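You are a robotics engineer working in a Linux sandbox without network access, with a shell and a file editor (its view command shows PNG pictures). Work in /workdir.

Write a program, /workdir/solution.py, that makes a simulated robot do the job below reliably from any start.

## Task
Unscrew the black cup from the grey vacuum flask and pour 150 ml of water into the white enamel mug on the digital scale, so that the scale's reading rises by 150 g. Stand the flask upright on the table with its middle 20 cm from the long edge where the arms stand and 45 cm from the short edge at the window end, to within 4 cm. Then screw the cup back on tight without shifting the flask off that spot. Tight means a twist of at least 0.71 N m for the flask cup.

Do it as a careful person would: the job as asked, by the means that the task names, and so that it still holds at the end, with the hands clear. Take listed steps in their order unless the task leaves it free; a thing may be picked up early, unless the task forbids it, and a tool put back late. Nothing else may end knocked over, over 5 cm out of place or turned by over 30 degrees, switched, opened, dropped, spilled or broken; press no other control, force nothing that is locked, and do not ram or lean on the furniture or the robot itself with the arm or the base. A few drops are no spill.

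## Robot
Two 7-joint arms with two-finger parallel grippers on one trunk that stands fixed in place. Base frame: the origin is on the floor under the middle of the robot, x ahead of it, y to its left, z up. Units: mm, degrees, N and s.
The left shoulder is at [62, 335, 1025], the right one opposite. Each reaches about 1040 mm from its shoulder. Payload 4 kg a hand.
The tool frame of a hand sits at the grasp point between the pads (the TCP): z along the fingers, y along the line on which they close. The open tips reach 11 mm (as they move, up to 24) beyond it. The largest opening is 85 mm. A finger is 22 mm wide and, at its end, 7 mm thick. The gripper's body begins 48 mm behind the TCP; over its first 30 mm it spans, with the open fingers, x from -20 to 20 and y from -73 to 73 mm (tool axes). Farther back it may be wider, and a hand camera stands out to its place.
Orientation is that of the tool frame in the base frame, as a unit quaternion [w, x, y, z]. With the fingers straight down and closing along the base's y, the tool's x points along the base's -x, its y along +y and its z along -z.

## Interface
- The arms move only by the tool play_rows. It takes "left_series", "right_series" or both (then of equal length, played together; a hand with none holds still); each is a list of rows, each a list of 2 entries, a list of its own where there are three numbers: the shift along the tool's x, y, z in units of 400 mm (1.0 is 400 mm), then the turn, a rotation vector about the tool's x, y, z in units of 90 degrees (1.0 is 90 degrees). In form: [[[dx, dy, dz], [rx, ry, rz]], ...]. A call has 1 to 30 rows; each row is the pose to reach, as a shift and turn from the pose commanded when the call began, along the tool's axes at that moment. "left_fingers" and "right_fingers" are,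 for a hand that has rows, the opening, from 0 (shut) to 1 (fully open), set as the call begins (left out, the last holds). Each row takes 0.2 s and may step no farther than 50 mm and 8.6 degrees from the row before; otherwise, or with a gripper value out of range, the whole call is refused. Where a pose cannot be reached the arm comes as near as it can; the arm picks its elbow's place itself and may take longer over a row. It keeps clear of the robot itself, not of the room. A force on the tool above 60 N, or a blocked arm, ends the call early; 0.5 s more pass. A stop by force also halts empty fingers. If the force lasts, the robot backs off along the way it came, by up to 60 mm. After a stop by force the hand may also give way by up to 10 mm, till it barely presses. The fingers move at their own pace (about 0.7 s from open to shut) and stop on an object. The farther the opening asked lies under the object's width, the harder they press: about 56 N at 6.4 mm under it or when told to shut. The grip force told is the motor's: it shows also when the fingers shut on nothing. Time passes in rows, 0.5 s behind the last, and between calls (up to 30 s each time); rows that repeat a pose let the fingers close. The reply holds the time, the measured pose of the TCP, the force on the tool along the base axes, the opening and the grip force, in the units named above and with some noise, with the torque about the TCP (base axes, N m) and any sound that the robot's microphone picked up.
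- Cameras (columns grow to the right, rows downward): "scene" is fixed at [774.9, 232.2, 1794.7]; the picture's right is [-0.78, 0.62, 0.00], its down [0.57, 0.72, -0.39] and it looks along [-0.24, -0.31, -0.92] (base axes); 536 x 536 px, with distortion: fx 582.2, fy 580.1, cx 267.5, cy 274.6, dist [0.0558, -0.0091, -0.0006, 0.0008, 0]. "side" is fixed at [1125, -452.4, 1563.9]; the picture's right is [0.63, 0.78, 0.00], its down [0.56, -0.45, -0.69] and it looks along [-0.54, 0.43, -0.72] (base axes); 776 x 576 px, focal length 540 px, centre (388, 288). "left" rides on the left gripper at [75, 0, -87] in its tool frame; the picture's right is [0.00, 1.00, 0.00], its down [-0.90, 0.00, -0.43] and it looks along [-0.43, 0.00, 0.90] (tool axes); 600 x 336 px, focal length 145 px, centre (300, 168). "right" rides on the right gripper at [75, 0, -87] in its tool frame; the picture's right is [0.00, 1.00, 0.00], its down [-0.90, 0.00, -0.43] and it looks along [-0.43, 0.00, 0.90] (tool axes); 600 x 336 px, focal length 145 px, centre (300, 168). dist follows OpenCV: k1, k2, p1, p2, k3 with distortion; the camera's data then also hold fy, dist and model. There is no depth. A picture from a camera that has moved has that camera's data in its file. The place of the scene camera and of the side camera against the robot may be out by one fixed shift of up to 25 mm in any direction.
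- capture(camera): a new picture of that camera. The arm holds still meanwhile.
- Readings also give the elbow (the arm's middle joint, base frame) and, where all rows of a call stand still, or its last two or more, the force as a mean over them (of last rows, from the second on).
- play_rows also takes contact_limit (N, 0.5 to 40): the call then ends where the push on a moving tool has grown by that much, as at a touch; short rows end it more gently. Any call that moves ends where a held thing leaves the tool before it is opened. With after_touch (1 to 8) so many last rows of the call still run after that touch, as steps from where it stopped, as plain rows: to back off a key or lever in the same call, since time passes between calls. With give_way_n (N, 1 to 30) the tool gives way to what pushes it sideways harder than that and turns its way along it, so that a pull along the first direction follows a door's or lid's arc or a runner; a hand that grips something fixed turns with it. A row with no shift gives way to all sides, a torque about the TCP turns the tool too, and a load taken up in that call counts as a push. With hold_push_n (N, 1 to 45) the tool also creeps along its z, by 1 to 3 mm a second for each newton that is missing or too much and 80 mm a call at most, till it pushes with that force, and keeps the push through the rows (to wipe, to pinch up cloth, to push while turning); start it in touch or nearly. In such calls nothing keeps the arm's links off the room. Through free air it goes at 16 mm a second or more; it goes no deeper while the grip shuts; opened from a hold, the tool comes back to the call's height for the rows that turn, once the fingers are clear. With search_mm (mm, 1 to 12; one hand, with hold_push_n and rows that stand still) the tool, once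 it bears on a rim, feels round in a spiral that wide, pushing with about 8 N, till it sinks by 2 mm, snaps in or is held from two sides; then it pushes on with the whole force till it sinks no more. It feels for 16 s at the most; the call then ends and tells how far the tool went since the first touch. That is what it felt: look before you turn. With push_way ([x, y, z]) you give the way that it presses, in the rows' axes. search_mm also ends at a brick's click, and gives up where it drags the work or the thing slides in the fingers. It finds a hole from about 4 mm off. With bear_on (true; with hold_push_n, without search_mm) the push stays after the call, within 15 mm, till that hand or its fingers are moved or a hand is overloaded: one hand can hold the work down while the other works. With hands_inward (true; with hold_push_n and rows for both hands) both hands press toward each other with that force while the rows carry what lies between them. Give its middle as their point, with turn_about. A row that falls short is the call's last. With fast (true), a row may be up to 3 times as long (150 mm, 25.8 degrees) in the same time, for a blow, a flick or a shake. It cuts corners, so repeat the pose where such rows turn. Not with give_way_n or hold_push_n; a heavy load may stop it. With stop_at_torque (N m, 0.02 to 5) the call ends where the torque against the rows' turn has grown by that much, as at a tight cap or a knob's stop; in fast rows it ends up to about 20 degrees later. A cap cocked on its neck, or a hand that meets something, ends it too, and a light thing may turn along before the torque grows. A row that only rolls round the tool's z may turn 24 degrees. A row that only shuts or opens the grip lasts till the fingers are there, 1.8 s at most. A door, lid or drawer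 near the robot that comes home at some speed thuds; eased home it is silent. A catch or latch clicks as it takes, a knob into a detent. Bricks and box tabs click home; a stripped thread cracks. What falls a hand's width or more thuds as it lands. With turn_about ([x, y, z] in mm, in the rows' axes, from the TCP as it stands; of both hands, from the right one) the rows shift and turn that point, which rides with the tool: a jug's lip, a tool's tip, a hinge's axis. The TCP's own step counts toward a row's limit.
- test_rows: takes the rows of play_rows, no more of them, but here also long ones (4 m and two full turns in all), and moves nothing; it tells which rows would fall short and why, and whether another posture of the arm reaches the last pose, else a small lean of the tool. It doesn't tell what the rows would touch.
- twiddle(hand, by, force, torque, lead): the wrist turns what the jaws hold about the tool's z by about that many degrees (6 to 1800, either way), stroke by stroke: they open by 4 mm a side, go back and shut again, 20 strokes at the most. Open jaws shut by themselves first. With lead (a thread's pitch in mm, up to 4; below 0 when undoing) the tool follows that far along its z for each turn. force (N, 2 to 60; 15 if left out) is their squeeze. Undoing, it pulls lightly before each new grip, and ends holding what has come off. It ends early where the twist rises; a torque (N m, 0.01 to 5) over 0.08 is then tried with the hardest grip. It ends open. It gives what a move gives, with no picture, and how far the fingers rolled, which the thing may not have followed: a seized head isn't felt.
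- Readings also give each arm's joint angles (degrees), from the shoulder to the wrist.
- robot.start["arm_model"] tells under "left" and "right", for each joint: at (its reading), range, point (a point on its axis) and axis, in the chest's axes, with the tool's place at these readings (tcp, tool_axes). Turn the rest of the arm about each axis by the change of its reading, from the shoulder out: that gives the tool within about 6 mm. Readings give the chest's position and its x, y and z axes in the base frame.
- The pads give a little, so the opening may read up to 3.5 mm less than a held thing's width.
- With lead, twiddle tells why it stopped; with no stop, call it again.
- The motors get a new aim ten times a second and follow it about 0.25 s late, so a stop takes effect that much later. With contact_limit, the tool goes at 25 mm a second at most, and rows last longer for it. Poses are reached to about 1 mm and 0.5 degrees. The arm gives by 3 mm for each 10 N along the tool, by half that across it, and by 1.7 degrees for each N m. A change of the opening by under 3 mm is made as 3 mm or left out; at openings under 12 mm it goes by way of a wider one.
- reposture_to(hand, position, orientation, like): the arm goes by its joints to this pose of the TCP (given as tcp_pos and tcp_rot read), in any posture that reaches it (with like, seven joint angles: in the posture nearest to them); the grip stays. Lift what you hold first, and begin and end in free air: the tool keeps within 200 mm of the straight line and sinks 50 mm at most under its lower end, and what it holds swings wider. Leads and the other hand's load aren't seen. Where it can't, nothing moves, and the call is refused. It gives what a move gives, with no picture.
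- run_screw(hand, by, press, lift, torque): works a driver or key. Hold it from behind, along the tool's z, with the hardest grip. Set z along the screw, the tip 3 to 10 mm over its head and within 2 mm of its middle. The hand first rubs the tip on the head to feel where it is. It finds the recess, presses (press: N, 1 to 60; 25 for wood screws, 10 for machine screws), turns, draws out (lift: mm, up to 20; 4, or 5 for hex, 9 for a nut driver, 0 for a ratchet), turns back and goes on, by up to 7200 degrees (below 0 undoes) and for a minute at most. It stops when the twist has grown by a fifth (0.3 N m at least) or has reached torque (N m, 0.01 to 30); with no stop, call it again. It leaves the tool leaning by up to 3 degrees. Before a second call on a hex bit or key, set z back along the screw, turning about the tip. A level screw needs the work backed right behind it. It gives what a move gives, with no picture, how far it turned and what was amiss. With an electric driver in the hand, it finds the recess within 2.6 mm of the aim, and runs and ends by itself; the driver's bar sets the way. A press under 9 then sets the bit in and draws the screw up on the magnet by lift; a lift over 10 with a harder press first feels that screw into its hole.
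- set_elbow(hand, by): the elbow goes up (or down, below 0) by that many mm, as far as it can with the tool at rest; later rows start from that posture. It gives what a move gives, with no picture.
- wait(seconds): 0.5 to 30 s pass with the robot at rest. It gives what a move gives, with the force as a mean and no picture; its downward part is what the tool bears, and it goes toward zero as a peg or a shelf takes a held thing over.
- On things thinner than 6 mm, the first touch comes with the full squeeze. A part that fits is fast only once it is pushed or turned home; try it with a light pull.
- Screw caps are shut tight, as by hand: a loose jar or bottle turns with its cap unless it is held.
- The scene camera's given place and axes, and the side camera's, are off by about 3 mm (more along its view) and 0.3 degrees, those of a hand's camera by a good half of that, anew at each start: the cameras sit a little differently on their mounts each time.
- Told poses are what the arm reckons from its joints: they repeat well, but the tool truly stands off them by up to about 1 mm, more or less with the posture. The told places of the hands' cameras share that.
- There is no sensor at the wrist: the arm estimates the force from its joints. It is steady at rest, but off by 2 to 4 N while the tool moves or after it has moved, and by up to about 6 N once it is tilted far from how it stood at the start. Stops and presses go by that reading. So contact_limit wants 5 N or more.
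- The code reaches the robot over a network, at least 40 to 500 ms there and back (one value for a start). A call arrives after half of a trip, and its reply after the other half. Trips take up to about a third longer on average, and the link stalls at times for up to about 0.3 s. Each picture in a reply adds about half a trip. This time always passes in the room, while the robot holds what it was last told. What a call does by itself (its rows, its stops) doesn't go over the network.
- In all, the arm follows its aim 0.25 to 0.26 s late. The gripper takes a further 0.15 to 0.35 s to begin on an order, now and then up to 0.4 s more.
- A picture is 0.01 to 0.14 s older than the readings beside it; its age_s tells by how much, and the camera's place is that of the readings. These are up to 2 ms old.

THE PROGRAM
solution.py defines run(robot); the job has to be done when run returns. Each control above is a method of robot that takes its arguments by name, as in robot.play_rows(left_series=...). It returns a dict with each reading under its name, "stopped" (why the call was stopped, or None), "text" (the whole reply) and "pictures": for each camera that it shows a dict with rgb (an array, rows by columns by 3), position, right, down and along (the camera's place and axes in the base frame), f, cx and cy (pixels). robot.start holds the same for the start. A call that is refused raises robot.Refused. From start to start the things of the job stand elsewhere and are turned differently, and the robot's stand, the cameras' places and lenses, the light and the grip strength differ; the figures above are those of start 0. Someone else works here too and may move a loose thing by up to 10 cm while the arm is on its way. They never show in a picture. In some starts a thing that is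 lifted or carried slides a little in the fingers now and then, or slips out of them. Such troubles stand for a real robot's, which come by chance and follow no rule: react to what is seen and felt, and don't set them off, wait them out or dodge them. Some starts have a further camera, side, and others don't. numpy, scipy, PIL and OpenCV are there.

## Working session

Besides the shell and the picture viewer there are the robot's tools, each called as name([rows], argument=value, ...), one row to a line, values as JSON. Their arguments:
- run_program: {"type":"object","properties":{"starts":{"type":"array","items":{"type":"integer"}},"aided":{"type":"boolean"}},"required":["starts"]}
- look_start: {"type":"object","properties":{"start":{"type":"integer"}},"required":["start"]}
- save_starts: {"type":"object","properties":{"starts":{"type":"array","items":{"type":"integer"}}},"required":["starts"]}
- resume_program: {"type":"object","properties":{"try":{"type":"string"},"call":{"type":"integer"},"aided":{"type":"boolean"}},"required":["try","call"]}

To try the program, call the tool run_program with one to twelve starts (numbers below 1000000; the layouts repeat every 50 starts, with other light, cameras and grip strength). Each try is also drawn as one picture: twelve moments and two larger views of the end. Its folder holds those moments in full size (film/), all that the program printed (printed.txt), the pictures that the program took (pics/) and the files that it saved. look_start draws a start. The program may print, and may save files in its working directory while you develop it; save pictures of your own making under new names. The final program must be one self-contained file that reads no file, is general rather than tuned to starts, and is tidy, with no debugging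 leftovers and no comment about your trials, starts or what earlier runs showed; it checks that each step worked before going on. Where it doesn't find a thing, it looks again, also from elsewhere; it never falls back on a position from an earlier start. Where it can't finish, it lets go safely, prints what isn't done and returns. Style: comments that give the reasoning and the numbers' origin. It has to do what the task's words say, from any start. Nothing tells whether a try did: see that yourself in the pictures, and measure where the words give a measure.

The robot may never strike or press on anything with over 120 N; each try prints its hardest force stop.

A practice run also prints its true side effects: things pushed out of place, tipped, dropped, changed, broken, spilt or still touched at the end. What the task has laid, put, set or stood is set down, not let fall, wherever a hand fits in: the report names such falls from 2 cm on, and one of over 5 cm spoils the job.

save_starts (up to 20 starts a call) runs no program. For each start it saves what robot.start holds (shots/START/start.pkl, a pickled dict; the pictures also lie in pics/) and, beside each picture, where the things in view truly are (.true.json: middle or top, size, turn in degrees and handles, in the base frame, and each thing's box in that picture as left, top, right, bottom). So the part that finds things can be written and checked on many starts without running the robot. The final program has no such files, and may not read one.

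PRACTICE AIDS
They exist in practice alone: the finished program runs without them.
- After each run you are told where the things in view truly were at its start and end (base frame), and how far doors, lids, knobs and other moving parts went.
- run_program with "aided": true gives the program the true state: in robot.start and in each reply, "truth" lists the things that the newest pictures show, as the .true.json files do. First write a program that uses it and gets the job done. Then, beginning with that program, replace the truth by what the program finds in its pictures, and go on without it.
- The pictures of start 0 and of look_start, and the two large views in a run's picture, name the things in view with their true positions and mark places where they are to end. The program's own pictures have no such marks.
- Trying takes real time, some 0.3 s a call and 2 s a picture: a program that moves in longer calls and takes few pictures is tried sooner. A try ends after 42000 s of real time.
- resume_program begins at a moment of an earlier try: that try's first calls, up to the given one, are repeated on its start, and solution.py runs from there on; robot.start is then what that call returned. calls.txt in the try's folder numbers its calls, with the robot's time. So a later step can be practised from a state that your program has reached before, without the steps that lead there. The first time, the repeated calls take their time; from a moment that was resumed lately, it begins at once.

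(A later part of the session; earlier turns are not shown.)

```bash
cd /workdir && sed -n 1,420p dev/p2.py
```

```text
# ------------------------------------------------------------------------------------------------ moving

class Hand:
    """One arm with its gripper and camera. Rows count from the pose last commanded, which is kept as aim and axes."""

    def __init__(self, robot, name, readings, hands):
        self.robot, self.name, self.readings, self.hands = robot, name, readings, hands
        hands.append(self)
        self.settle()

    def __getitem__(self, reading):
        return self.readings[f"{self.name}_{reading}"]

    def pose(self):
        return np.array(self["tcp_pos"], float), Rotation.from_quat(np.roll(self["tcp_rot"], -1)).as_matrix()

    def settle(self):
        """Takes the measured pose as the commanded one, as it is after a stop and whenever the hand is free."""
        self.aim, self.axes = self.pose()

    def heading(self):
        return heading_of(self.axes[:, 2])

    def lag(self):
        """How far the hand stays above its aim. The arm gives about 1 mm to the newton, so this is its sense of touch."""
        return self["tcp_pos"][2] - self.aim[2]

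    def holds(self):
        """Flask and cup both read 71 to 75 mm in the grip."""
        return 60 < self["opening"] < 79

    def call(self, control, **arguments):
        self.readings.update(getattr(self.robot, control)(**arguments))

    def look(self):
        position, axes = self.pose()
        return View(self.robot.capture(camera=self.name)["pictures"][self.name], position + axes @ CAMERA_MOUNT)

    def play(self, poses, **options):
        """Plays poses (position, axes), one to a row. Tells whether it came to their end."""
        for part in (poses[i:i + 30] for i in range(0, len(poses), 30)):
            rows = [[((position - self.aim) @ self.axes / 400).tolist(),
                     (Rotation.from_matrix(self.axes.T @ axes).as_rotvec() / (np.pi / 2)).tolist()]
                    for position, axes in part]
            self.call("play_rows", **{f"{self.name}_series": rows}, **options)
            self.aim, self.axes = part[-1]
            if self.readings["stopped"] or "out of reach" in self.readings["text"]:
                for hand in self.hands if self.readings["stopped"] else [self]:
                    hand.settle()
                return False
        return True

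    def move(self, position, axes=None, step=30, turn=6, **options):
        """A straight move, by at most step and turn in a row. Tells whether it came to its end."""
        shift = position - self.aim
        spin = Rotation.from_matrix(self.axes.T @ (self.axes if axes is None else axes)).as_rotvec()
        count = int(max(np.linalg.norm(shift) / step, np.degrees(np.linalg.norm(spin)) / turn)) + 1
        return self.play([(self.aim + part * shift, self.axes @ Rotation.from_rotvec(part * spin).as_matrix())
                          for part in np.arange(1, count + 1) / count], **options)

    def go(self, position, axes=None, **pace):
        """A move through free air, which has to arrive."""
        if not self.move(position, axes, **pace) and np.linalg.norm(self.aim - position) > 5:
            raise Trouble(f"the {self.name} hand did not get to {position.round()}: "
                          f"{self.readings['stopped'] or 'out of reach'}")

    def go_exactly(self, position, axes):
        """Goes there, then trims the aim by the readings: friction leaves the arm up to 2 mm short."""
        self.go(self.aim + position - self.pose()[0], axes, step=8)
        for _ in range(3):
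            if apart(position, self.pose()[0]) > 0.5:
                self.go(self.aim + position - self.pose()[0])

    def back_off(self, distance, rise=0):
        self.go(self.aim - distance * self.axes[:, 2] + rise * UP, step=20)

    def open(self):
        self.play([(self.aim, self.axes)], **{f"{self.name}_fingers": 1})

    def shut(self):
        self.play([(self.aim, self.axes)], **{f"{self.name}_fingers": 0})
        return self.holds()

    def repose(self, position, axes, like):
        self.call("reposture_to", hand=self.name, position=[float(x) for x in position],
                  orientation=np.roll(Rotation.from_matrix(axes).as_quat(), 1).tolist(), like=[float(x) for x in like])
        self.settle()

    def elbow_to(self, height):
        self.call("set_elbow", hand=self.name, by=float(np.clip(height - self["elbow"][2], -400, 400)))
        self.settle()


# ----------------------------------------------------------------------------------------------- pouring

def pouring_pose(mug, tilt):
    """The flask's foot and frame (x along its axis) at that tilt.

    Up to 45 degrees it tips about its foot; from there on its lip stays 8 mm past the mug's middle,
    so that even a trickle that clings to the neck falls inside, and as low as the flask's shape allows.
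    """
    frame = side_axes(POUR_HEADING, 0, -tilt)
    cosine, sine = towards(tilt)[:2]
    bulge = BODY_RADIUS - NECK_RADIUS
    height = max(TABLE_TOP + CARRY_HEIGHT + FLASK_HEIGHT * cosine + bulge * sine,               # foot over the table
                 MUG_RIM + 8 + (FLASK_HEIGHT - SHOULDER_HEIGHT) * cosine + bulge * sine,        # shoulder over the rim
                 MUG_RIM + (85 * cosine + bulge) / max(sine, 0.7),                              # body over the handle
                 MUG_RIM + 10)
    lip = at_height(mug, height) + np.interp(tilt, (0, 45), (-150, 8)) * towards(POUR_HEADING + 90)
    return lip - FLASK_HEIGHT * frame[:, 0] + NECK_RADIUS * frame[:, 1], frame


def next_step(tilt, times, missing):
    """From the grams missing at each reading: how much farther to tilt, and in how many seconds to tilt back, if soon."""
    period = np.median(np.diff(times)) if len(times) > 1 else 1.5
    recent = max(2, round(2 / period) + 1)      # the display jitters by 2 g, so the flow is taken over about 2 s
    flow = max(0.0, -np.polyfit(times[-recent:], missing[-recent:], 1)[0]) if len(times) > 1 else 0.0
    # A period is 0.7 s of rows and 2.5 trips, of which 1.5 lie between the picture and the next move.
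    delay = 0.6 * (period - 0.7) + 0.3
    seconds = missing[-1] / max(flow, 0.1) - delay
    # Brisk at first, then slow enough that a third of a second makes under 2 g.
    wanted = np.clip(missing[-1] / 4, 4.5, 14)
    grams_per_degree = np.interp(tilt, (60, 70, 76, 80, 86, 92), (5, 11, 22, 32, 32, 16))       # by the flask's bore
    change = np.clip((wanted * period + 1.5 * (wanted - flow)) / grams_per_degree, -2, 4)
    return change, max(seconds, 0) if seconds < period else None


# ----------------------------------------------------------------------------------------------- the job

class Job:
    """The steps of the task, and what is known about the things."""

    # Where the hands look from first, then if need be: (position, heading, pitch), all in front of the table and
    # above the flask's height. POSTURES are joint angles with the elbow up and the wrist bent up, as side grips need.
    LOOKOUTS = [{"right": ((540, -400, 1090), 20, 10), "left": ((540, 200, 1090), -30, 10)},
                {"right": ((580, -480, 1130), 35, 10), "left": ((560, 60, 1130), -10, 10)},
                {"right": ((540, -260, 1070), 0, 10), "left": ((600, 300, 1070), -50, 10)}]
    POSTURES = {"right": (-20, 20, 0, 130, 0, -40, 0), "left": (20, 20, 0, 130, 0, -40, 0)}

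    def __init__(self, robot):
        self.readings, hands = dict(robot.start), []
        self.right, self.left = (Hand(robot, name, self.readings, hands) for name in ("right", "left"))
        self.corner = self.inward = None        # the table's near corner at the window, and the heading into it
        self.display = self.mug = None
        self.flask, self.shape = None, SHUT_FLASK       # its foot, where it last stood
        self.hold = None                        # its foot and axis in the right tool's frame, while it is gripped
        self.tilt, self.elbow_height = 0.0, None

    def on_table(self, depth, along):
        return self.corner + depth * towards(self.inward) + along * towards(self.inward + 90)

    # Looking round.

    def look_out(self, hand, lookout):
        position, heading, pitch = lookout[hand.name]
        hand.repose(position, side_axes(heading, pitch), self.POSTURES[hand.name])
        return hand.look()

    def survey(self):
        """Finds the table's corner, the flask, the display and the mug."""
        for lookout in self.LOOKOUTS:
            views = [self.look_out(hand, lookout) for hand in (self.right, self.left)]
            near, self.inward, near_score = find_table_edge(views, range(-10, 11), at_height((650, 0), TABLE_TOP), 900, 600)
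            if near_score < 0.4:
                continue
            inward, along = towards(self.inward), towards(self.inward + 90)
            end, _, end_score = find_table_edge(views[:1], [self.inward + 90], near + 350 * inward - 550 * along, 700, 700)
            if end_score < 0.4:
                continue
            self.corner = near + ((end - near) @ along) * along
            self.flask = self.on_table(250, 450)
            display = find_display(views[1:], at_height(self.on_table(420, 600), SCALE_TOP), 800)
            if display is not None and self.find_flask(views, 400):
                break
        else:
            raise Trouble("the table's corner, the flask and the scale were not all found")
        self.display = Display(display, self.inward)
        # From outside, the table's front face passes for part of its top; from above the table it is hidden.
        self.leave_scale()
        self.left.go(self.left.aim + 30 * inward, side_axes(-65, 40))
        near, _, near_score = find_table_edge([self.left.look()], [self.inward], self.on_table(10, 500), 700, 90)
        if near_score > 0.17:
            self.corner += ((near - self.corner) @ inward) * inward
        self.watch_scale()
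        self.leave_scale()

    def find_flask(self, views, reach):
        """Looks for the standing flask within reach of where it was. It scores 0.55 or more, other things under 0.4."""
        step = max(reach / 60, views[0].grain(self.flask + FLASK_GRIP * UP))
        feet = lattice(self.flask, (AHEAD, -reach, reach, step), (LEFT, -reach, reach, step))
        foot, _, score = self.shape.find(views, feet[apart(feet, views[0].eye) > 60])
        if score > 0.42:
            self.flask = foot
        return score > 0.42

    def leave_scale(self):
        """The left hand's waiting place: high beside the display, with the cup upright."""
        self.left.go(self.display.middle + (-40, 110, 300), side_axes(-50, CUP_PITCH))

    def watch_scale(self):
        """Brings the left camera down to the display and finds the mug.

        From there a figure is 10 pixels high, the cup hangs 40 mm above the table and the flask has room to pour.
        """
        for heading, pitch in ((-65, 50), (-65, 50), (-55, 45), (-75, 45)):
            axes = side_axes(heading, pitch)
            eye = self.display.middle - 100 * towards(heading) + 185 * UP
            self.left.go(eye - axes @ CAMERA_MOUNT, axes, step=20)
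            views = [self.left.look()]
            if self.display.lock_on(views[0]):
                self.mug, score = find_mug(views, self.display.middle)
                if score > 0.35:
                    return
            # Look for the scale again, also from higher up, where it lies beside the hand and not behind it.
            self.left.go(self.left.aim + 200 * UP, side_axes(-20, 40))
            display = find_display(views + [self.left.look()], self.display.middle, 300)
            if display is not None:
                self.display.middle = display
            self.leave_scale()
        raise Trouble("the scale's display could not be read, or the mug is not on the scale")

    # The flask, in the right hand.

    def grip_flask(self, heading):
        """Closes in on the flask in stages, looking at each: the open fingers clear it by only 4.5 mm a side."""
        hand, axes = self.right, side_axes(heading)
        stages = [(170, 80, 150), (100, 30, 130), (55, 0, 15), (0, 0, 12)]      # stand-off, rise, reach of the search
        for attempt in range(6):
            for distance, rise, reach in stages:
                if distance > apart(hand.aim, self.flask) + 30:
                    continue
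                expected = self.flask
                hand.go(self.flask + (FLASK_GRIP + rise) * UP - distance * axes[:, 2], axes, step=30 if rise else 15)
                if not self.find_flask([hand.look()], reach) or apart(self.flask, expected) > 25:
                    break
            else:
                hand.go(self.flask + FLASK_GRIP * UP)
                if hand.shut():
                    self.hold = (-FLASK_GRIP * AHEAD, AHEAD)
                    return
                hand.open()
            # It is not where it was: withdraw, and look with both cameras.
            hand.back_off(max(0, 170 - apart(hand.aim, expected)), TABLE_TOP + 220 + 20 * attempt - hand.aim[2])
            self.find_flask([hand.look(), self.left.look()], 250)
        raise Trouble("the flask could not be gripped")

    def check_hold(self):
        """Sees how the flask sits in the fingers. Tells whether it is still much as it was gripped."""
        if not self.right.holds():
            return False
        position, axes = self.right.pose()
        foot, axis, score = self.shape.find_held(self.right.look(), position + axes @ self.hold[0], axes @ self.hold[1],
                                                 FLASK_GRIP, axes[:, 1])
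        slide = np.linalg.norm(foot + FLASK_GRIP * axis - position)
        lean = np.degrees(np.linalg.norm(axis - axes[:, 0]))
        if score > 0.4 and (slide > 4 or lean > 2):     # anything less is within the fit's own error
            self.hold = ((foot - position) @ axes, axis @ axes)
        return score > 0.4 and slide < 9 and lean < 6

    def holding_pose(self, foot, frame):
        """The right tool's pose that gives the flask this foot and frame."""
        axes = frame @ turn_between(self.hold[1], AHEAD)
        return foot - axes @ self.hold[0], axes

    def held_foot(self):
        return at_height(self.right.aim + self.right.axes @ self.hold[0], TABLE_TOP)

    def hang_over(self, place, heading):
        """Carries the flask there. Tells whether it came along."""
        # With its elbow up the arm bears the flask out to 860 mm; farther out it can only ease it along the table.
        easing = self.right["elbow"][2] > 1120 and apart(place, RIGHT_SHOULDER) > 860
        foot = at_height(place, TABLE_TOP + (5 if easing else CARRY_HEIGHT))
        arrived = self.right.move(*self.holding_pose(foot, side_axes(heading)), step=10, turn=4)
        return self.check_hold() and arrived

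    def carry_flask(self, place, heading):
        """Lifts the flask and brings it over place; if it slides on the way it is stood and gripped anew."""
        for _ in range(5):
            if self.hang_over(self.held_foot(), self.right.heading()) and self.hang_over(place, heading):
                return
            self.stand_flask()
            self.grip_flask(self.right.heading())
        raise Trouble("the flask does not stay in the fingers")

    def stand_flask(self):
        """Sets the flask down where it hangs, 4 mm past touching so that the table bears it, and lets go."""
        self.flask = self.held_foot()
        if self.right.holds():
            self.right.move(*self.holding_pose(self.flask - 4 * UP, side_axes(self.right.heading())), step=4)
        self.right.open()
        self.hold = None

    def tilt_to(self, tilt, turn=4.0, after=0.0):
        """Tilts the flask by at most turn in a row, beginning after so many seconds."""
        tilts = np.linspace(self.tilt, tilt, int(np.ceil(abs(tilt - self.tilt) / turn - 1e-6)) + 1)[1:]
        tilts = [self.tilt] * round(after / 0.2) + (list(tilts) or [tilt])
        arrived = self.right.play([self.holding_pose(*pouring_pose(self.mug, t)) for t in tilts])
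        self.tilt = tilt if arrived else np.degrees(np.arccos(self.right.axes[2, 0]))
        return arrived

    def brace(self):
        """Swings the right elbow inward and down, so that the shoulder bears the flask out over the mug."""
        hand = self.right
        position, axes = hand.aim, hand.axes
        for _ in range(12):     # over its highest place in small steps, which keep the tool steady
            if hand["joint angles"][2] < 15:
                hand.repose(position, axes, np.add(hand["joint angles"], (8, 0, 15, 0, 0, 0, 0)))
        # Rolling the hand draws the elbow along, towards where the wrist would have to flip.
        if abs(hand["elbow"][2] - self.elbow_height) > 35:
            hand.elbow_to(self.elbow_height)

    def right_flask(self):
        """Brings the tilted flask upright, with a look at its hold before its foot nears the table."""
        for tilt in (45, 0, 0):
            if self.tilt > tilt:
                self.tilt_to(tilt)
                self.check_hold()

    # The cup, in the left hand.

    def cup_grip(self, rise):
        """Where the left hand takes the cup when that stands so much above its seat."""
        return self.held_foot() + (CUP_SEAT + rise + CUP_GRIP) * UP

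    def grip_cup(self, rise, heading):
        grip, axes = self.cup_grip(rise), side_axes(heading, CUP_PITCH)
        if apart(self.left.aim, grip) > 30:
            self.left.go(grip - 150 * axes[:, 2] + 50 * UP, axes)
            self.left.go(grip - 60 * axes[:, 2])
        elif abs(self.left["joint angles"][2]) > 25:    # stroke by stroke the elbow can wander down and flip the wrist
            self.left.elbow_to(1500)
        self.left.go(grip, axes, step=15, turn=8)
        if not self.left.shut():
            self.left.open()
            raise Trouble("the cup is not on the flask")

    def cup_is_free(self):
        """Pulls by 7 mm. A free cup comes along; a threaded one holds the hand back or lifts the flask."""
        aim, gap = self.left.aim, self.left["tcp_pos"][2] - self.right["tcp_pos"][2]
        self.left.move(aim + 7 * UP, step=3)
        free = self.left["tcp_pos"][2] - self.right["tcp_pos"][2] - gap > 3.5
        if not free:
            self.left.move(aim)
        return free

    def cup_slide(self):
        """How far the cup has slid in the fingers, seen by the hand's own camera."""
        position, axes = self.left.pose()
        axis = axes @ side_axes(0, CUP_PITCH)[2]
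        rim, axis, score = CUP.find_held(self.left.look(), position - CUP_GRIP * axis, axis, CUP_GRIP, axes[:, 1])
        return np.linalg.norm(rim + CUP_GRIP * axis - position) if score > 0.35 and self.left.holds() else np.inf

    def take_cup_off(self):
        """Strokes until the cup is free, then lifts it until its rim is 25 mm above the neck."""
        for stroke in range(1, 19):
            rise = min(THREAD_LENGTH, THREAD_PITCH * stroke * np.ptp(STROKE) / 360)
            self.grip_cup(rise - 0.7, STROKE[0])
            self.left.move(self.cup_grip(rise + 0.8), side_axes(STROKE[1], CUP_PITCH))
            if stroke >= 5 and self.cup_is_free():
                # While the neck is still inside it, a cup that has slid can go back for a new grip.
                if self.left.move(self.cup_grip(40), step=8) and self.cup_slide() < 8:
                    self.left.move(self.cup_grip(FLASK_HEIGHT + 25 - CUP_SEAT), step=8)
                    if self.left.holds():
                        self.shape = OPEN_FLASK
                        return
                if self.left.holds():
                    self.left.move(self.cup_grip(THREAD_LENGTH), step=4)
            self.left.open()
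        raise Trouble("the cup did not come off")

    def sight(self, heading):
        """The right camera's view of the flask and the cup above it, level with the cup from 200 mm off."""
        self.right.go(self.flask + 220 * UP - 120 * towards(heading), side_axes(heading))
        return self.right.look()

    def put_cup_on(self):
        """Lowers the cup over the neck and lets go.

        It has only 1.5 mm of play and may have slid in the fingers. So the right camera sights cup and neck together
        from two sides, and the flask stands free, to give way if they brush.
        """
        hand, hover = self.left, FLASK_HEIGHT + 30 + CUP_GRIP
        axes = side_axes(STROKE[0], CUP_PITCH)
        for attempt in range(4):
            hand.go(at_height(hand.aim, TABLE_TOP + hover), step=8)
            hand.go(self.flask + hover * UP, axes)
            views = [self.sight(heading - 3 * attempt) for heading in (8, 65)]
            position, tool = hand.pose()
            rim, axis, score = CUP.find_held(views[1], position - CUP_GRIP * UP, UP, CUP_GRIP, tool[:, 1])
            if score < 0.35 or not self.find_flask(views, 110) or apart(self.flask, position) > 20:
                continue
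            # Only rim and neck count: they lie close together in the pictures, so the camera's errors cancel.
            rim = CUP_RIM.find(views, lattice(rim, (tool[:, 1], -4, 4, 2)), axis, 8 * np.eye(3))[0]
            foot = NECK.find(views, [self.flask], UP, 8 * np.eye(3))[0]
            upright = turn_between(axis, UP)
            axes = upright @ hand.axes
            if self.lower_cup(foot + FLASK_HEIGHT * UP + upright @ (position - rim), axes):
                hand.open()
                self.shape = SHUT_FLASK
                return
        raise Trouble("the cup did not go over the neck")

    def lower_cup(self, mouth, axes):
        """Lowers the cup onto the thread; with the TCP at mouth its rim meets the neck. If it lands there, taps round."""
        hand = self.left
        for offset in [0 * UP] + [1.7 * towards(heading) for heading in (90, 210, 330, 150, 270, 30)]:
            hand.go_exactly(mouth + offset + 5 * UP, axes)
            above, idle = hand.aim, hand.lag()
            if hand.move(above - 13 * UP, step=3) and hand.lag() - idle < 3.5:
                hand.move(above - (FLASK_HEIGHT + 8 - CUP_SEAT - THREAD_LENGTH) * UP, step=4)
                return hand.pose()[0][2] < mouth[2] - 30
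            hand.go(above, step=7)
            if hand.lag() - idle > 3:       # still touching, so it has slid again
                break
        return False

    def twist(self):
        """The clockwise twist between the hands, as the mean of both arms' estimates."""
        return (self.left["ft_torque"][2] - self.right["ft_torque"][2]) / 2
```

```bash
cd /workdir && sed -n '421,900p' dev/p2.py
```

```text
    def tighten(self):
        """Strokes until the twist is firm. Tells whether it became so at the thread's end, after about a turn."""
        hand, turned, stiff = self.left, 0.0, 0
        for _ in range(14):
            rise = max(0, THREAD_LENGTH - THREAD_PITCH * turned / 360)
            self.grip_cup(rise, STROKE[1])
            idle = self.twist()
            # A light push makes the thread catch. The stop comes early and lets the twist go, so small steps follow.
            hand.move(self.cup_grip(rise - 4), side_axes(STROKE[0], CUP_PITCH), stop_at_torque=0.5)
            twists = [0.0, self.twist() - idle]
            while hand.heading() > STROKE[0] + 1 and np.mean(twists[-2:]) < FIRM:
                if not hand.move(hand.aim, side_axes(hand.heading() - (2 if twists[-1] > 0.4 else 3), CUP_PITCH)):
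                    break
                twists.append(self.twist() - idle)
            twist = np.mean(twists[-2:])
            turned += STROKE[1] - hand.heading()
            hand.open()
            # A weak grip slips before the twist is firm; three strokes like that have done all it can.
            stiff += twist > TIGHT + 0.1
            if twist >= FIRM or stiff == 3:
                return turned > 240
        return False

    # The water.

    def weigh(self):
        """The scale's reading at rest."""
        for _ in range(3):
            grams = [self.display.read(self.left.look()) for _ in range(3)]
            if None not in grams and np.ptp(grams) <= 4:
                return np.mean(grams)
            self.left.call("wait", seconds=1)
        raise Trouble("the scale gives no steady reading")

    def dose(self, grams, goal):
        """Tilts on, reading the scale after each step, and tilts back in time for the reading to end at goal."""
        times, missing, change, unread = [], [], 0.0, 0
        while self.tilt < 102 and unread < 2:
            if len(missing) > 1 and missing[0] - missing[-1] < 3:       # nothing flows yet
                self.brace()
            if not self.tilt_to(self.tilt + change):
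                break
            if self.right.lag() < -7:       # the shoulder gives way
                self.elbow_height -= 50
                break
            reading = self.display.read(self.left.look())
            if reading is None or not grams - 8 < reading < grams + 90:
                change, unread = 0.0, unread + 1
                continue
            grams, unread = reading, 0
            times.append(self.readings["time"])
            missing.append(goal - grams)
            change, seconds = next_step(self.tilt, times, missing)
            if seconds is not None:
                self.tilt_to(self.tilt - 12, turn=6, after=seconds)
                return
        self.tilt_to(self.tilt - 12, turn=6)

    # The task's steps.

    def open_flask(self):
        self.survey()
        # A far flask is taken with a straighter wrist, which reaches farther.
        self.grip_flask(np.interp(apart(self.flask, RIGHT_SHOULDER), (750, 900), (HOLD_HEADING, 20)))
        self.carry_flask(self.on_table(*WORK_PLACE), HOLD_HEADING)
        self.stand_flask()
        self.grip_flask(HOLD_HEADING)
        self.take_cup_off()

    def pour(self):
        self.leave_scale()
        self.watch_scale()
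        grams = empty = self.weigh()
        self.carry_flask(self.flask, POUR_HEADING)
        self.elbow_height = np.interp(apart(self.mug, RIGHT_SHOULDER), (920, 970), (1070, 985))
        self.brace()
        self.carry_flask(pouring_pose(self.mug, 0)[0], POUR_HEADING)
        view = self.left.look()
        self.mug, score = find_mug([view], self.display.middle)
        if score < 0.35 or self.display.read(view) is None:
            self.watch_scale()
        try:
            self.right.go(*self.holding_pose(*pouring_pose(self.mug, 0)), step=10)
            for tilt in (15, 30, 45):
                self.tilt_to(tilt)
                self.brace()
            self.check_hold()
            for _ in range(4):
                self.dose(grams, empty + GRAMS)
                grams = self.weigh()
                if grams > empty + GRAMS - 5:
                    break
                self.brace()
                self.tilt_to(self.tilt + 10)
        finally:
            self.right_flask()
        print(f"The scale's reading rose by {grams - empty:.0f} g.")
        if abs(grams - empty - GRAMS) > 10:
            raise Trouble(f"{grams - empty:.0f} g were poured")

    def stand_on_spot(self):
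        spot = self.on_table(*SPOT)
        for _ in range(3):
            if self.hold is None:
                self.grip_flask(0)
            self.carry_flask(spot, 0)
            self.stand_flask()
            self.right.back_off(60)
            if self.find_flask([self.sight(0)], 110) and apart(self.flask, spot) < 15:
                self.right.elbow_to(1400)
                return
        raise Trouble("the flask does not stand on its spot")

    def shut_flask(self):
        self.leave_scale()
        for attempt in range(3):
            if attempt:     # The thread did not catch, or the cup sits askew: take it off and begin again.
                self.take_cup_off()
                self.stand_flask()
                self.right.back_off(120)
            self.put_cup_on()
            self.grip_flask(HOLD_HEADING)
            if self.tighten():
                break
        else:
            raise Trouble("the cup did not come tight")
        self.let_go()
        if not self.find_flask([self.right.look()], 60) or apart(self.flask, self.on_table(*SPOT)) > 30:
            raise Trouble("the flask has left its spot")

    def let_go(self):
        """Sets down whatever is held and takes the hands clear."""
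        keeps_cup = self.left.holds() and self.shape is OPEN_FLASK
        if self.flask is None:
            return
        if keeps_cup:
            self.left.go(at_height(self.left.aim, TABLE_TOP + 320), step=10)
            self.leave_scale()
        elif apart(self.left.aim, self.flask) < 100:
            self.left.open()
            self.left.back_off(130, 20)
        if self.hold is not None:
            self.stand_flask()
        if apart(self.right.aim, self.flask) < 100:
            self.right.back_off(140, 20)
        if keeps_cup:
            self.right.elbow_to(1500)
            self.right.go(self.flask + 250 * UP - 280 * towards(HOLD_HEADING), side_axes(HOLD_HEADING))
            # Only at the table's edge can the level hand come low enough to set the cup down.
            place = self.on_table(42, SPOT[1] + 60) + CUP_GRIP * UP
            self.left.go(at_height(place, self.left.aim[2]), side_axes(self.inward - 15, CUP_PITCH))
            self.left.go(place - 3 * UP, step=10)
            self.left.open()
            self.left.back_off(130, 20)


def run(robot):
    job = Job(robot)
    steps = {"unscrew the cup": job.open_flask, f"pour {GRAMS} g": job.pour,
             "stand the flask on its spot": job.stand_on_spot, "screw the cup on tight": job.shut_flask}
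    undone = list(steps)
    for name, step in steps.items():
        try:
            step()
            undone.remove(name)
        except (Trouble, robot.Refused) as trouble:
            print(f"Could not {name}: {trouble}")
            if step != job.pour:        # after a failed pour the flask is still put away and shut
                break
    try:
        job.let_go()
    except (Trouble, robot.Refused) as trouble:
        print(f"Could not take the hands clear: {trouble}")
    print("Not done: " + "; ".join(undone) if undone else "All done.")
```

```bash
cd /workdir && cat dev/debug.py dev/build.py dev/ed.py dev/common.py; cat dev/sl.sh dev/sj.sh; cat dev/pp.py; ls runs | tail -30; ls dev
```

```text
import json, sys, time, traceback
np.set_printoptions(precision=1, suppress=True, linewidth=250)
def P(*a):
    with open('log.txt','a') as f: print(*a,file=f)
D=dict(n=0,truth={},t0=time.time())
def who():
    f=sys._getframe(2); o=[]
    while f:
        if type(f.f_locals.get('self')).__name__=='Job' and not f.f_code.co_name.startswith(('_','<')): o.append(f.f_code.co_name)
        f=f.f_back
    return '/'.join(o[:2][::-1])
_call=Hand.call
def _c(self,control,**k):
    _call(self,control,**k); D['n']+=1; r=self.readings
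    ex=[l for l in r['text'].split('\n') if not l.startswith(('left_','right_','time','chest','left joints','right joints'))]
    p,R=self.pose(); o=[f'{a}={b}' for a,b in k.items() if not a.endswith('series') and a not in('hand','position','orientation','like')]
    dp=''
    if control=='play_rows': dp=p-self.aim-self.axes@np.array(k[self.name+'_series'][-1][0])*400
    P(f"{D['n']:3d} t={r['time']:.1f} w={time.time()-D['t0']:.0f} {who()} {self.name[0].upper()} {control[:4]} p={p} dp={dp} az={heading_of(R[:,2]):.0f} F={np.array(self['ft_force'])} Tz={r['left_ft_torque'][2]:.2f},{r['right_ft_torque'][2]:.2f} o={self['opening']} J={np.round(self['joint angles']).astype(int)} e={self['elbow'][2]:.0f}",*o,*(['!!']+ex if ex else []))
Hand.call=_c
def _look(self):
    p,R=self.pose(); r=self.robot.capture(camera=self.name); D['n']+=1
    T={t['name']:t for t in r.get('truth',[]) if t['name'] in('vacuum flask','flask cup','enamel mug','digital scale')}; D['truth']=T
    with open('meta.jsonl','a') as f: f.write(json.dumps(dict(cam=self.name,n=D['n'],tag=who(),truth=T,**{k:v for k,v in self.readings.items() if k.endswith(('tcp_pos','tcp_rot','opening'))}))+'\n')
    return View(r['pictures'][self.name],p+R@CAMERA_MOUNT)
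Hand.look=_look
def wrap_find(name):
    fn=getattr(Shape,name)
    def w(self,*a,**k):
        D['depth']=D.get('depth',0)+1; r=fn(self,*a,**k); D['depth']-=1
        if D['depth']==0:
            nm,tn,h={id(SHUT_FLASK):('shut','vacuum flask',126.5),id(OPEN_FLASK):('open','vacuum flask',126.5),id(CUP):('cup','flask cup',33),id(MUG):('mug','',40)}.get(id(self),('?','',0))
            t=D['truth'].get(tn); e=f"err={r[0]+h*r[1]-t['centre']} truetilt={t['tilt']}" if t else ''
            P(f"    FIND{D['n']} {who()} {nm} {name[5:]} {r[0]} tilt={np.degrees(np.arccos(r[1][2])):.1f} s={r[2]:.2f} {e}")
        return r
    setattr(Shape,name,w)
wrap_find('find'); wrap_find('find_held')
def trace(owner,name,extra=lambda *a:''):
    fn=getattr(owner,name) if owner else globals()[name]
    def w(*a,**k):
        r=fn(*a,**k); P(f"    {name.upper()} ->",r if not isinstance(r,View) else '',extra(*a)); return r
    setattr(owner,name,w) if owner else globals().__setitem__(name,w)
for n in('find_table_edge','find_display'): trace(None,n)
trace(None,'next_step',lambda t,ts,m:f'tilt={t:.2f} t={ts[-1]} missing={m[-1]:.1f}')
trace(Display,'lock_on',lambda s,v:(s.middle,s.heading,s.blur,s.match(v,s.heading,s.blur,4)[:2]))
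trace(Display,'read',lambda s,v:f"q={s.match(v,s.heading,s.blur,4)[0]:.2f} n={D['n']}")
for n in('cup_is_free','cup_slide','tighten','weigh'): trace(Job,n)
trace(Job,'check_hold',lambda s:(s.hold[0],s.hold[1]*57.3)); trace(Job,'survey',lambda s:(s.corner,s.inward,s.flask,s.mug))
if MODE=='dry':
    def _dose(self,grams,goal):
        for i in range(25): self.tilt_to(45+i*.4); self.left.call('wait',seconds=.5)
        self.display.read(self.left.look()); D['fake']=150
    Job.dose=_dose
    _weigh=Job.weigh; Job.weigh=lambda s:_weigh(s)+D.get('fake',0)
_run=run
def run(robot):
    try: _run(robot)
    except Exception: print(traceback.format_exc()[-900:])
import sys,os
s=open('dev/p1.py').read().replace('@GLYPHS@',open('dev/glyphs.txt').read())
if os.path.exists('dev/p2.py'): s+=open('dev/p2.py').read()
open('dev/main.py','w').write(s)
if len(sys.argv)>1 and sys.argv[1]!='final': s+='\n\n'+f'MODE={sys.argv[1]!r}\n'+open('dev/debug.py').read()
if len(sys.argv)>1: open('solution.py','w').write(s)
def edit(path,*pairs):
    s=open(path).read()
    for a,b in zip(pairs[::2],pairs[1::2]):
        if isinstance(a,tuple):
            i=s.index(a[0]); j=s.index(a[1],i); s=s[:i]+b+s[j:]
        else:
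            assert s.count(a)==1,(s.count(a),a); s=s.replace(a,b)
    open(path,'w').write(s)
import pickle, json, numpy as np, cv2, glob, os
def load(s):
    d=pickle.load(open(f'/workdir/shots/{s}/start.pkl','rb'))
    T={}
    for f in glob.glob(f'/workdir/shots/{s}/pics/*.true.json'):
        for t in json.load(open(f))['things']: T[t['name']]=t
    return d,T
def starts(): return sorted(int(x) for x in os.listdir('/workdir/shots'))
def proj(c,P):
    P=np.asarray(P,float)-np.asarray(c['position'])
    z=P@np.asarray(c['along']); x=P@np.asarray(c['right'])/z; y=P@np.asarray(c['down'])/z
    if 'dist' in c:
        k1,k2,p1,p2,k3=c['dist']; r=x*x+y*y; g=1+k1*r+k2*r*r+k3*r**3
        x,y=x*g+2*p1*x*y+p2*(r+2*x*x), y*g+p1*(r+2*y*y)+2*p2*x*y
    return np.stack([c['cx']+c['f']*x,c['cy']+c.get('fy',c['f'])*y],-1)
def loadpic(path):
    c=json.load(open(path.replace('.png','.json')))
    for k in('position','right','down','along'): c[k]=np.array(c[k],float)
    c['rgb']=cv2.imread(path)[:,:,::-1].copy(); return c
def flat(c,mid,w,h,res=0.5):
    "view on the level plane through mid; right = -y, down = -x"
    u,v=np.meshgrid((np.arange(int(w/res))+.5)*res-w/2,(np.arange(int(h/res))+.5)*res-h/2)
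    px=proj(c,np.stack([mid[0]-v,mid[1]-u,0*u+mid[2]],-1)).astype(np.float32)
    return cv2.remap(c['rgb'],px[...,0],px[...,1],cv2.INTER_CUBIC)
def grid(ims,cols):
    ims=list(ims)
    while len(ims)%cols: ims.append(ims[0]*0)
    return np.vstack([np.hstack(ims[i:i+cols]) for i in range(0,len(ims),cols)])
def frames(run):
    "list of (meta, path) of a run's captures"
    ps=[p for p in sorted(glob.glob(f'{run}/pics/*.png'),key=lambda p:int(os.path.basename(p).split('_')[0])) if not os.path.basename(p).startswith('000')]
    ms=[json.loads(l) for l in open(f'{run}/meta.jsonl')]
    return list(zip(ms,ps))
def pick(run,tag,cam=None,k=0):
    L=[(m,p) for m,p in frames(run) if m['tag']==tag and (cam is None or m['cam']==cam)]
    return L[k]
def overlay(view,items,box=None,k=3):
    im=np.clip(view.rgb,0,255).astype(np.uint8); im=(255*(im/255)**.75).astype(np.uint8)
    P=[it[0].outline(view,it[1],it[2]) for it in items]
    if box is None:
        c=P[0][0][0][P[0][2][0]]; c=(c.min(0)+c.max(0))/2 if len(c) else np.array([300,168]); w=600/k; box=(int(np.clip(c[0]-w*.375,0,600-w*.75)),int(np.clip(c[1]-w/2,0,max(0,336-w))),int(w*.75),int(w))
    x,y,w,h=box; im=cv2.resize(np.ascontiguousarray(im[y:y+h,x:x+w]),None,fx=k,fy=k,interpolation=cv2.INTER_CUBIC)
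    for px,n,sh,dk in P:
        for p,nn,d in zip(px[0][sh[0]],n[0][sh[0]],dk[sh[0]]):
            a=(p-[x,y]+.5)*k-.5; cv2.circle(im,tuple(np.rint(a).astype(int).tolist()),1,(255,0,0),-1)
            if d: cv2.line(im,tuple(np.rint(a+nn*d*3).astype(int).tolist()),tuple(np.rint(a+nn*d*6).astype(int).tolist()),(0,255,0))
    return cv2.resize(im,(450,600))[:,:,::-1]
def at(run,n):
    return [(m,p) for m,p in frames(run) if m['n']==n][0]
def tagged(run,tag,cam=None):
    return [(m,p) for m,p in frames(run) if tag in m['tag'] and (cam is None or m['cam']==cam)]
#!/bin/bash
# short log
sed -E 's/ w=[0-9]+//; s/ F=\[[^]]*\]//; s/ J=\[[^]]*\]//; s/ +/ /g; s/\[ /[/g; s/array//g; s/np.float64//g; s/([0-9]\.[0-9]{2})[0-9]+/\1/g; s/ [a-z_]+\// /' "$@"
#!/bin/bash
sed -E 's/ w=[0-9]+//; s/ F=\[[^]]*\]//; s/ Tz=\S+//; s/ o=\S+//; s/ +/ /g; s/\[ /[/g; s/array//g; s/np.float64//g; s/([0-9]\.[0-9]{2})[0-9]+/\1/g; s/ [a-z_]+\// /' "$@"
import sys,re,glob,numpy as np,cv2
def series(run):
    o=[];W=[]
    for l in open(run+'/log.txt'):
        m=re.search(r'NEXT_STEP -> \((.*), (.*)\) tilt=(\S+) t=(\S+) missing=(\S+)',l)
        if m:
            s=re.sub(r'np.float64|[()]','',m[2]); o.append([float(m[4]),float(m[3]),150-float(m[5]),np.nan if s=='None' else float(s)])
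        m=re.search(r'WEIGH -> (\S+)',l)
        if m: W.append(float(m[1]))
    return np.array(o),np.array(W[1:])-(W[0] if W else 0)
if __name__=='__main__':
  for run in sorted(glob.glob(f'runs/{sys.argv[1]}*')):
    o,W=series(run)
    if not len(o): continue
    k=max(0,np.argmax(o[:,2]>3.5)-1); T=np.median(np.diff(o[:,0]))
    print(run[14:],f'T={T:.2f} dur={o[-1,0]-o[k,0]:.0f}',*[f'{a[1]:.1f}:{a[2]:.0f}'+('' if np.isnan(a[3]) else f'(cut {a[3]:.1f})') for a in (o[k:] if len(sys.argv)>2 else np.vstack([o[k:k+1],o[-5:]]))],'->',W.round(1))
010_start30
010_start62
010_start66
010_start8
010_start84
011_start11
012_start0
012_start1
012_start11
012_start24
013_start0
013_start12
013_start14
013_start17
013_start2
013_start3
013_start4
013_start6
013_start7
013_start9
014_start0
014_start12
014_start14
014_start17
014_start2
014_start22
014_start3
014_start4
014_start6
014_start7
am.py
base0.py
build.py
common.py
debug.py
e1.py
e2.py
e3.py
e4.py
e5.py
e6.py
e7.py
e8.py
ed.py
glyphs.txt
k2.py
k3.py
k4.py
k5.py
kin.py
learn.py
main.py
ov.png
ov.py
p1.py
p2.py
pp.py
s_vision.py
sj.sh
sl.sh
t1.py
t2.py
t3.py
t4.py
t5.py
t6.py
t7.py
tile.py
tl.py
tq.py
v.py
z.png
z2.png
```

```bash
cd /workdir && python3 dev/pp.py 014 all; python3 dev/pp.py 012 all; nproc; free -g
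```

```text
0 T=1.05 dur=13 80.5:0 81.6:13 82.5:16 83.4:27 84.2:36 84.9:49 85.5:68 86.0:89 86.2:103 86.4:117 86.4:127 86.3:135 86.3:141(cut 0.8) -> [149.3]
14 T=1.10 dur=21 81.8:0 83.0:5 84.0:21 84.7:27 85.4:33 86.2:48 86.9:69 87.3:87 87.6:102 87.8:115 87.9:126 87.8:135(cut 1.0) 85.8:145 86.2:145 86.6:147 86.9:147 87.3:150(cut 0.0) -> [145. 151.]
17 T=1.00 dur=11 80.4:2 81.5:9 82.3:18 83.0:27 83.7:37 84.3:56 84.7:70 85.1:83 85.5:97 85.9:112 86.0:123 85.8:137(cut 0.5) -> [148.]
2 T=1.10 dur=11 83.0:3 84.1:16 84.9:25 85.6:36 86.3:53 87.0:80 87.5:92 88.1:106 88.5:123 88.4:139(cut 0.2) -> [147.]
22 T=1.10 dur=16 80.7:0 81.8:13 82.7:23 83.3:26 84.2:35 85.0:54 85.5:71 85.9:87 86.4:102 86.7:118 86.6:133(cut 0.6) 84.6:147 85.1:149(cut 0.0) -> [143. 150.]
3 T=1.90 dur=28 78.1:0 79.8:12 81.0:34 82.0:37 83.4:63 84.2:97 84.8:120(cut 1.5) 82.8:144 83.3:145 83.7:146 84.2:147 84.6:152(cut 0.0) -> [139.7 157. ]
4 T=2.10 dur=28 78.3:1 80.1:19 81.3:26 82.7:49 83.7:73 84.8:106(cut 1.5) 82.8:136 83.2:137 83.7:138 84.2:141 84.6:145(cut 1.7) -> [133. 152.]
6 T=1.10 dur=14 81.8:2 82.9:15 83.7:29 84.4:39 85.2:50 85.9:83 86.3:94 86.7:109 87.0:123 86.8:132 86.7:138 86.8:142 86.9:145(cut 1.0) -> [150.]
7 T=1.30 dur=20 81.3:3 82.5:21 83.3:29 84.0:40 84.9:62 85.5:81 86.1:99 86.6:119 86.6:132(cut 0.7) 84.6:144 85.0:145 85.3:147 85.7:148(cut 1.1) -> [143. 153.]
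2
               total        used        free      shared  buff/cache   available
Mem:               3           0           3           0           0           3
Swap:              0           0           0
```

```bash
cd /workdir && cat runs/014_start12/log.txt | bash dev/sl.sh | tail -50; tail -20 runs/014_start12/calls.txt | cut -c1-150; ls runs/014_start12
```

```text
146 t=322.6 tighten L play p=[901.6 -107.6 977.2] dp=[0.6 -0.5 -1.2] az=-55 Tz=-0.03,0.62 o=72.0 e=1098 stop_at_torque=0.5
147 t=324.9 tighten L play p=[901.3 -107.4 977. ] dp=[0.3 -0.3 -1.4] az=-55 Tz=-0.17,0.68 o=85.2 e=1098 left_fingers=1
148 t=327.2 grip_cup L set_ p=[901.8 -107. 977.5] dp= az=-55 Tz=-0.11,0.77 o=85.2 e=1146 by=400.0 !! left hand out of reach, approached as far as the arm can: row 1
149 t=330.1 grip_cup L play p=[901.8 -107.4 977.2] dp=[0.8 -0.3 -4.6] az=-5 Tz=-0.01,0.64 o=85.2 e=1084
150 t=332.2 grip_cup L play p=[901.6 -106.8 977.5] dp=[0.6 0.3 -4.3] az=-5 Tz=0.33,0.55 o=72.0 e=1084 left_fingers=0
151 t=334.8 tighten L play p=[900.4 -107.6 977.4] dp=[-0.6 -0.5 -0.4] az=-55 Tz=-0.20,0.48 o=72.0 e=1099 stop_at_torque=0.5
152 t=337.1 tighten L play p=[900.2 -107.5 977.1] dp=[-0.8 -0.4 -0.7] az=-55 Tz=-0.09,0.83 o=85.2 e=1100 left_fingers=1
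153 t=339.4 grip_cup L set_ p=[900.9 -106.8 978. ] dp= az=-55 Tz=0.01,0.75 o=85.2 e=1146 by=399.79 !! left hand out of reach, approached as far as the arm can: row 1
154 t=342.3 grip_cup L play p=[902. -107.9 977.5] dp=[1. -0.8 -3.8] az=-5 Tz=0.12,0.79 o=85.2 e=1082
155 t=344.4 grip_cup L play p=[901.8 -106.9 977.2] dp=[0.8 0.2 -4.1] az=-5 Tz=0.46,0.77 o=72.0 e=1081 left_fingers=0
156 t=347.0 tighten L play p=[901. -107.8 977. ] dp=[-0. -0.7 -0.3] az=-56 Tz=0.12,0.68 o=72.0 e=1096 stop_at_torque=0.5
157 t=349.3 tighten L play p=[900.3 -107.8 976.8] dp=[-0.7 -0.7 -0.5] az=-55 Tz=-0.15,0.56 o=85.2 e=1097 left_fingers=1
158 t=351.5 grip_cup L set_ p=[900.6 -107.7 977.4] dp= az=-55 Tz=-0.12,0.70 o=85.2 e=1143 by=400.0 !! left hand out of reach, approached as far as the arm can: row 1
159 t=354.4 grip_cup L play p=[902.3 -107.1 976.2] dp=[1.3 0. -4.5] az=-5 Tz=0.05,0.78 o=85.2 e=1082
160 t=356.6 grip_cup L play p=[902.2 -106.9 976.6] dp=[1.2 0.2 -4.1] az=-5 Tz=0.15,0.70 o=72.0 e=1083 left_fingers=0
161 t=359.3 tighten L play p=[901.5 -107.5 976.1] dp=[0.5 -0.4 -0.6] az=-55 Tz=-0.09,0.96 o=72.0 e=1100 stop_at_torque=0.5
162 t=361.6 tighten L play p=[901.4 -107.4 975.8] dp=[0.4 -0.3 -0.9] az=-55 Tz=-0.20,0.66 o=85.2 e=1100 left_fingers=1
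163 t=363.9 grip_cup L set_ p=[901.3 -107.2 976.6] dp= az=-55 Tz=0.11,0.67 o=85.2 e=1145 by=400.0 !! left hand out of reach, approached as far as the arm can: row 1
164 t=366.7 grip_cup L play p=[902.1 -107. 975.4] dp=[1.1 0.1 -4.8] az=-5 Tz=0.30,0.75 o=85.2 e=1082
165 t=368.8 grip_cup L play p=[902.2 -107.1 976.5] dp=[1.2 0. -3.7] az=-5 Tz=0.14,0.75 o=72.0 e=1083 left_fingers=0
166 t=371.4 tighten L play p=[901.8 -106.6 976.1] dp=[0.8 0.5 -0.1] az=-48 Tz=-0.43,1.04 o=72.0 e=1116 stop_at_torque=0.5 !! stopped in row 9 (left hand): the torque grew by the amount asked; the commanded pose is now the measured one
167 t=372.5 tighten L play p=[902.6 -107. 976.1] dp=[0.8 -0.4 0. ] az=-49 Tz=0.63,0.09 o=72.0 e=1113
168 t=373.5 tighten L play p=[902.7 -107. 976.1] dp=[0.9 -0.4 0. ] az=-50 Tz=0.65,-0.21 o=72.0 e=1111
169 t=374.5 tighten L play p=[902.7 -107. 976.1] dp=[0.9 -0.4 0. ] az=-52 Tz=0.90,-0.30 o=72.0 e=1107
170 t=376.0 tighten L play p=[902.6 -107.3 976.1] dp=[0.8 -0.7 0. ] az=-54 Tz=0.03,0.93 o=85.2 e=1102 left_fingers=1
171 t=378.2 grip_cup L set_ p=[902.5 -106.7 976.7] dp= az=-54 Tz=-0.18,0.93 o=85.2 e=1146 by=398.09 !! left hand out of reach, approached as far as the arm can: row 1
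172 t=381.1 grip_cup L play p=[900.3 -108.3 978.8] dp=[-0.3 -0.3 -0.8] az=-5 Tz=0.28,0.75 o=85.2 e=1084
173 t=383.2 grip_cup L play p=[900.2 -107. 979.2] dp=[-0.4 1. -0.4] az=-5 Tz=0.15,0.89 o=73.2 e=1084 left_fingers=0
174 t=384.4 tighten L play p=[900.3 -107. 979.2] dp=[-0.3 1. 3.6] az=-6 Tz=0.17,0.81 o=73.2 e=1087 stop_at_torque=0.5 !! stopped in row 2 (left hand): the torque grew by the amount asked; the commanded pose is now the measured one
175 t=385.4 tighten L play p=[900.4 -106.6 979.2] dp=[0.1 0.4 0. ] az=-8 Tz=0.88,0.11 o=73.2 e=1090
176 t=386.3 tighten L play p=[900.1 -106.9 979.1] dp=[-0.2 0.1 -0.1] az=-9 Tz=1.34,-0.35 o=73.2 e=1092
177 t=387.4 tighten L play p=[900.1 -107.3 979.1] dp=[-0.2 -0.3 -0.1] az=-10 Tz=1.12,-0.41 o=73.2 e=1095
178 t=388.4 tighten L play p=[899.4 -107.4 979.1] dp=[-0.9 -0.4 -0.1] az=-13 Tz=1.34,-0.35 o=73.2 e=1098
179 t=389.3 tighten L play p=[899. -107.3 979.1] dp=[-1.3 -0.3 -0.1] az=-15 Tz=1.08,-0.27 o=73.2 e=1100
180 t=390.4 tighten L play p=[899.9 -106.9 979.1] dp=[-0.4 0.1 -0.1] az=-17 Tz=0.93,0.32 o=73.2 e=1104
181 t=392.1 tighten L play p=[900.3 -107.3 979.1] dp=[0. -0.3 -0.1] az=-20 Tz=0.84,0.63 o=73.2 e=1105
182 t=393.1 tighten L play p=[900.5 -107.1 979. ] dp=[0.2 -0.1 -0.2] az=-21 Tz=0.97,0.20 o=73.2 e=1105
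183 t=394.1 tighten L play p=[900.5 -107.2 979. ] dp=[0.2 -0.2 -0.2] az=-23 Tz=1.17,-0.22 o=73.2 e=1106
184 t=395.1 tighten L play p=[900. -107.2 979. ] dp=[-0.3 -0.2 -0.2] az=-24 Tz=1.23,-0.39 o=73.2 e=1107
185 t=396.0 tighten L play p=[900.4 -107.1 978.9] dp=[0.1 -0.1 -0.3] az=-26 Tz=1.12,-0.21 o=73.2 e=1108
186 t=397.1 tighten L play p=[900.2 -107.1 979. ] dp=[-0.1 -0.1 -0.2] az=-28 Tz=1.35,-0.34 o=73.2 e=1109
187 t=398.1 tighten L play p=[900.2 -107.1 978.9] dp=[-0.1 -0.1 -0.3] az=-30 Tz=1.71,-0.64 o=73.2 e=1110
188 t=399.7 tighten L play p=[900.7 -107.7 978.8] dp=[0.4 -0.7 -0.4] az=-33 Tz=0.26,0.81 o=85.2 e=1110 left_fingers=1
 TIGHTEN -> True 
189 t=400.7 let_go L play p=[900.8 -107.6 979. ] dp=[0.5 -0.6 -0.2] az=-33 Tz=0.26,0.57 o=85.2 e=1110 left_fingers=1
190 t=403.1 let_go L play p=[792.7 -38.7 1021.3] dp=[-0.3 -1.6 -0.5] az=-33 Tz=0.27,0.65 o=85.2 e=1183
191 t=404.2 stand_flask R play p=[901.9 -108.5 865.1] dp=[0.7 -0.1 4.1] az=42 Tz=0.28,0.75 o=72.5 e=1107
192 t=405.6 stand_flask R play p=[901.3 -108.7 861.2] dp=[0.1 -0.3 0.2] az=42 Tz=0.31,0.74 o=85.2 e=1105 right_fingers=1
193 t=408.8 let_go R play p=[797.9 -202.6 879.8] dp=[-0.2 0.4 -1.2] az=42 Tz=0.36,0.84 o=85.2 e=1171
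 FIND194 find_flask shut [904. -106.6 750. ] tilt=0.0 s=0.73 err=[2. 0.4 0.5] truetilt=0
175 385.4 s play_rows
176 386.3 s play_rows
177 387.4 s play_rows
178 388.4 s play_rows
179 389.3 s play_rows
180 390.4 s play_rows
181 392.1 s play_rows
182 393.1 s play_rows
183 394.1 s play_rows
184 395.1 s play_rows
185 396.0 s play_rows
186 397.1 s play_rows
187 398.1 s play_rows
188 399.7 s play_rows
189 400.7 s play_rows
190 403.1 s play_rows
191 404.2 s play_rows
192 405.6 s play_rows
193 408.8 s play_rows
194 409.1 s capture
calls.txt
film.png
log.txt
meta.jsonl
printed.txt
solution.py
```

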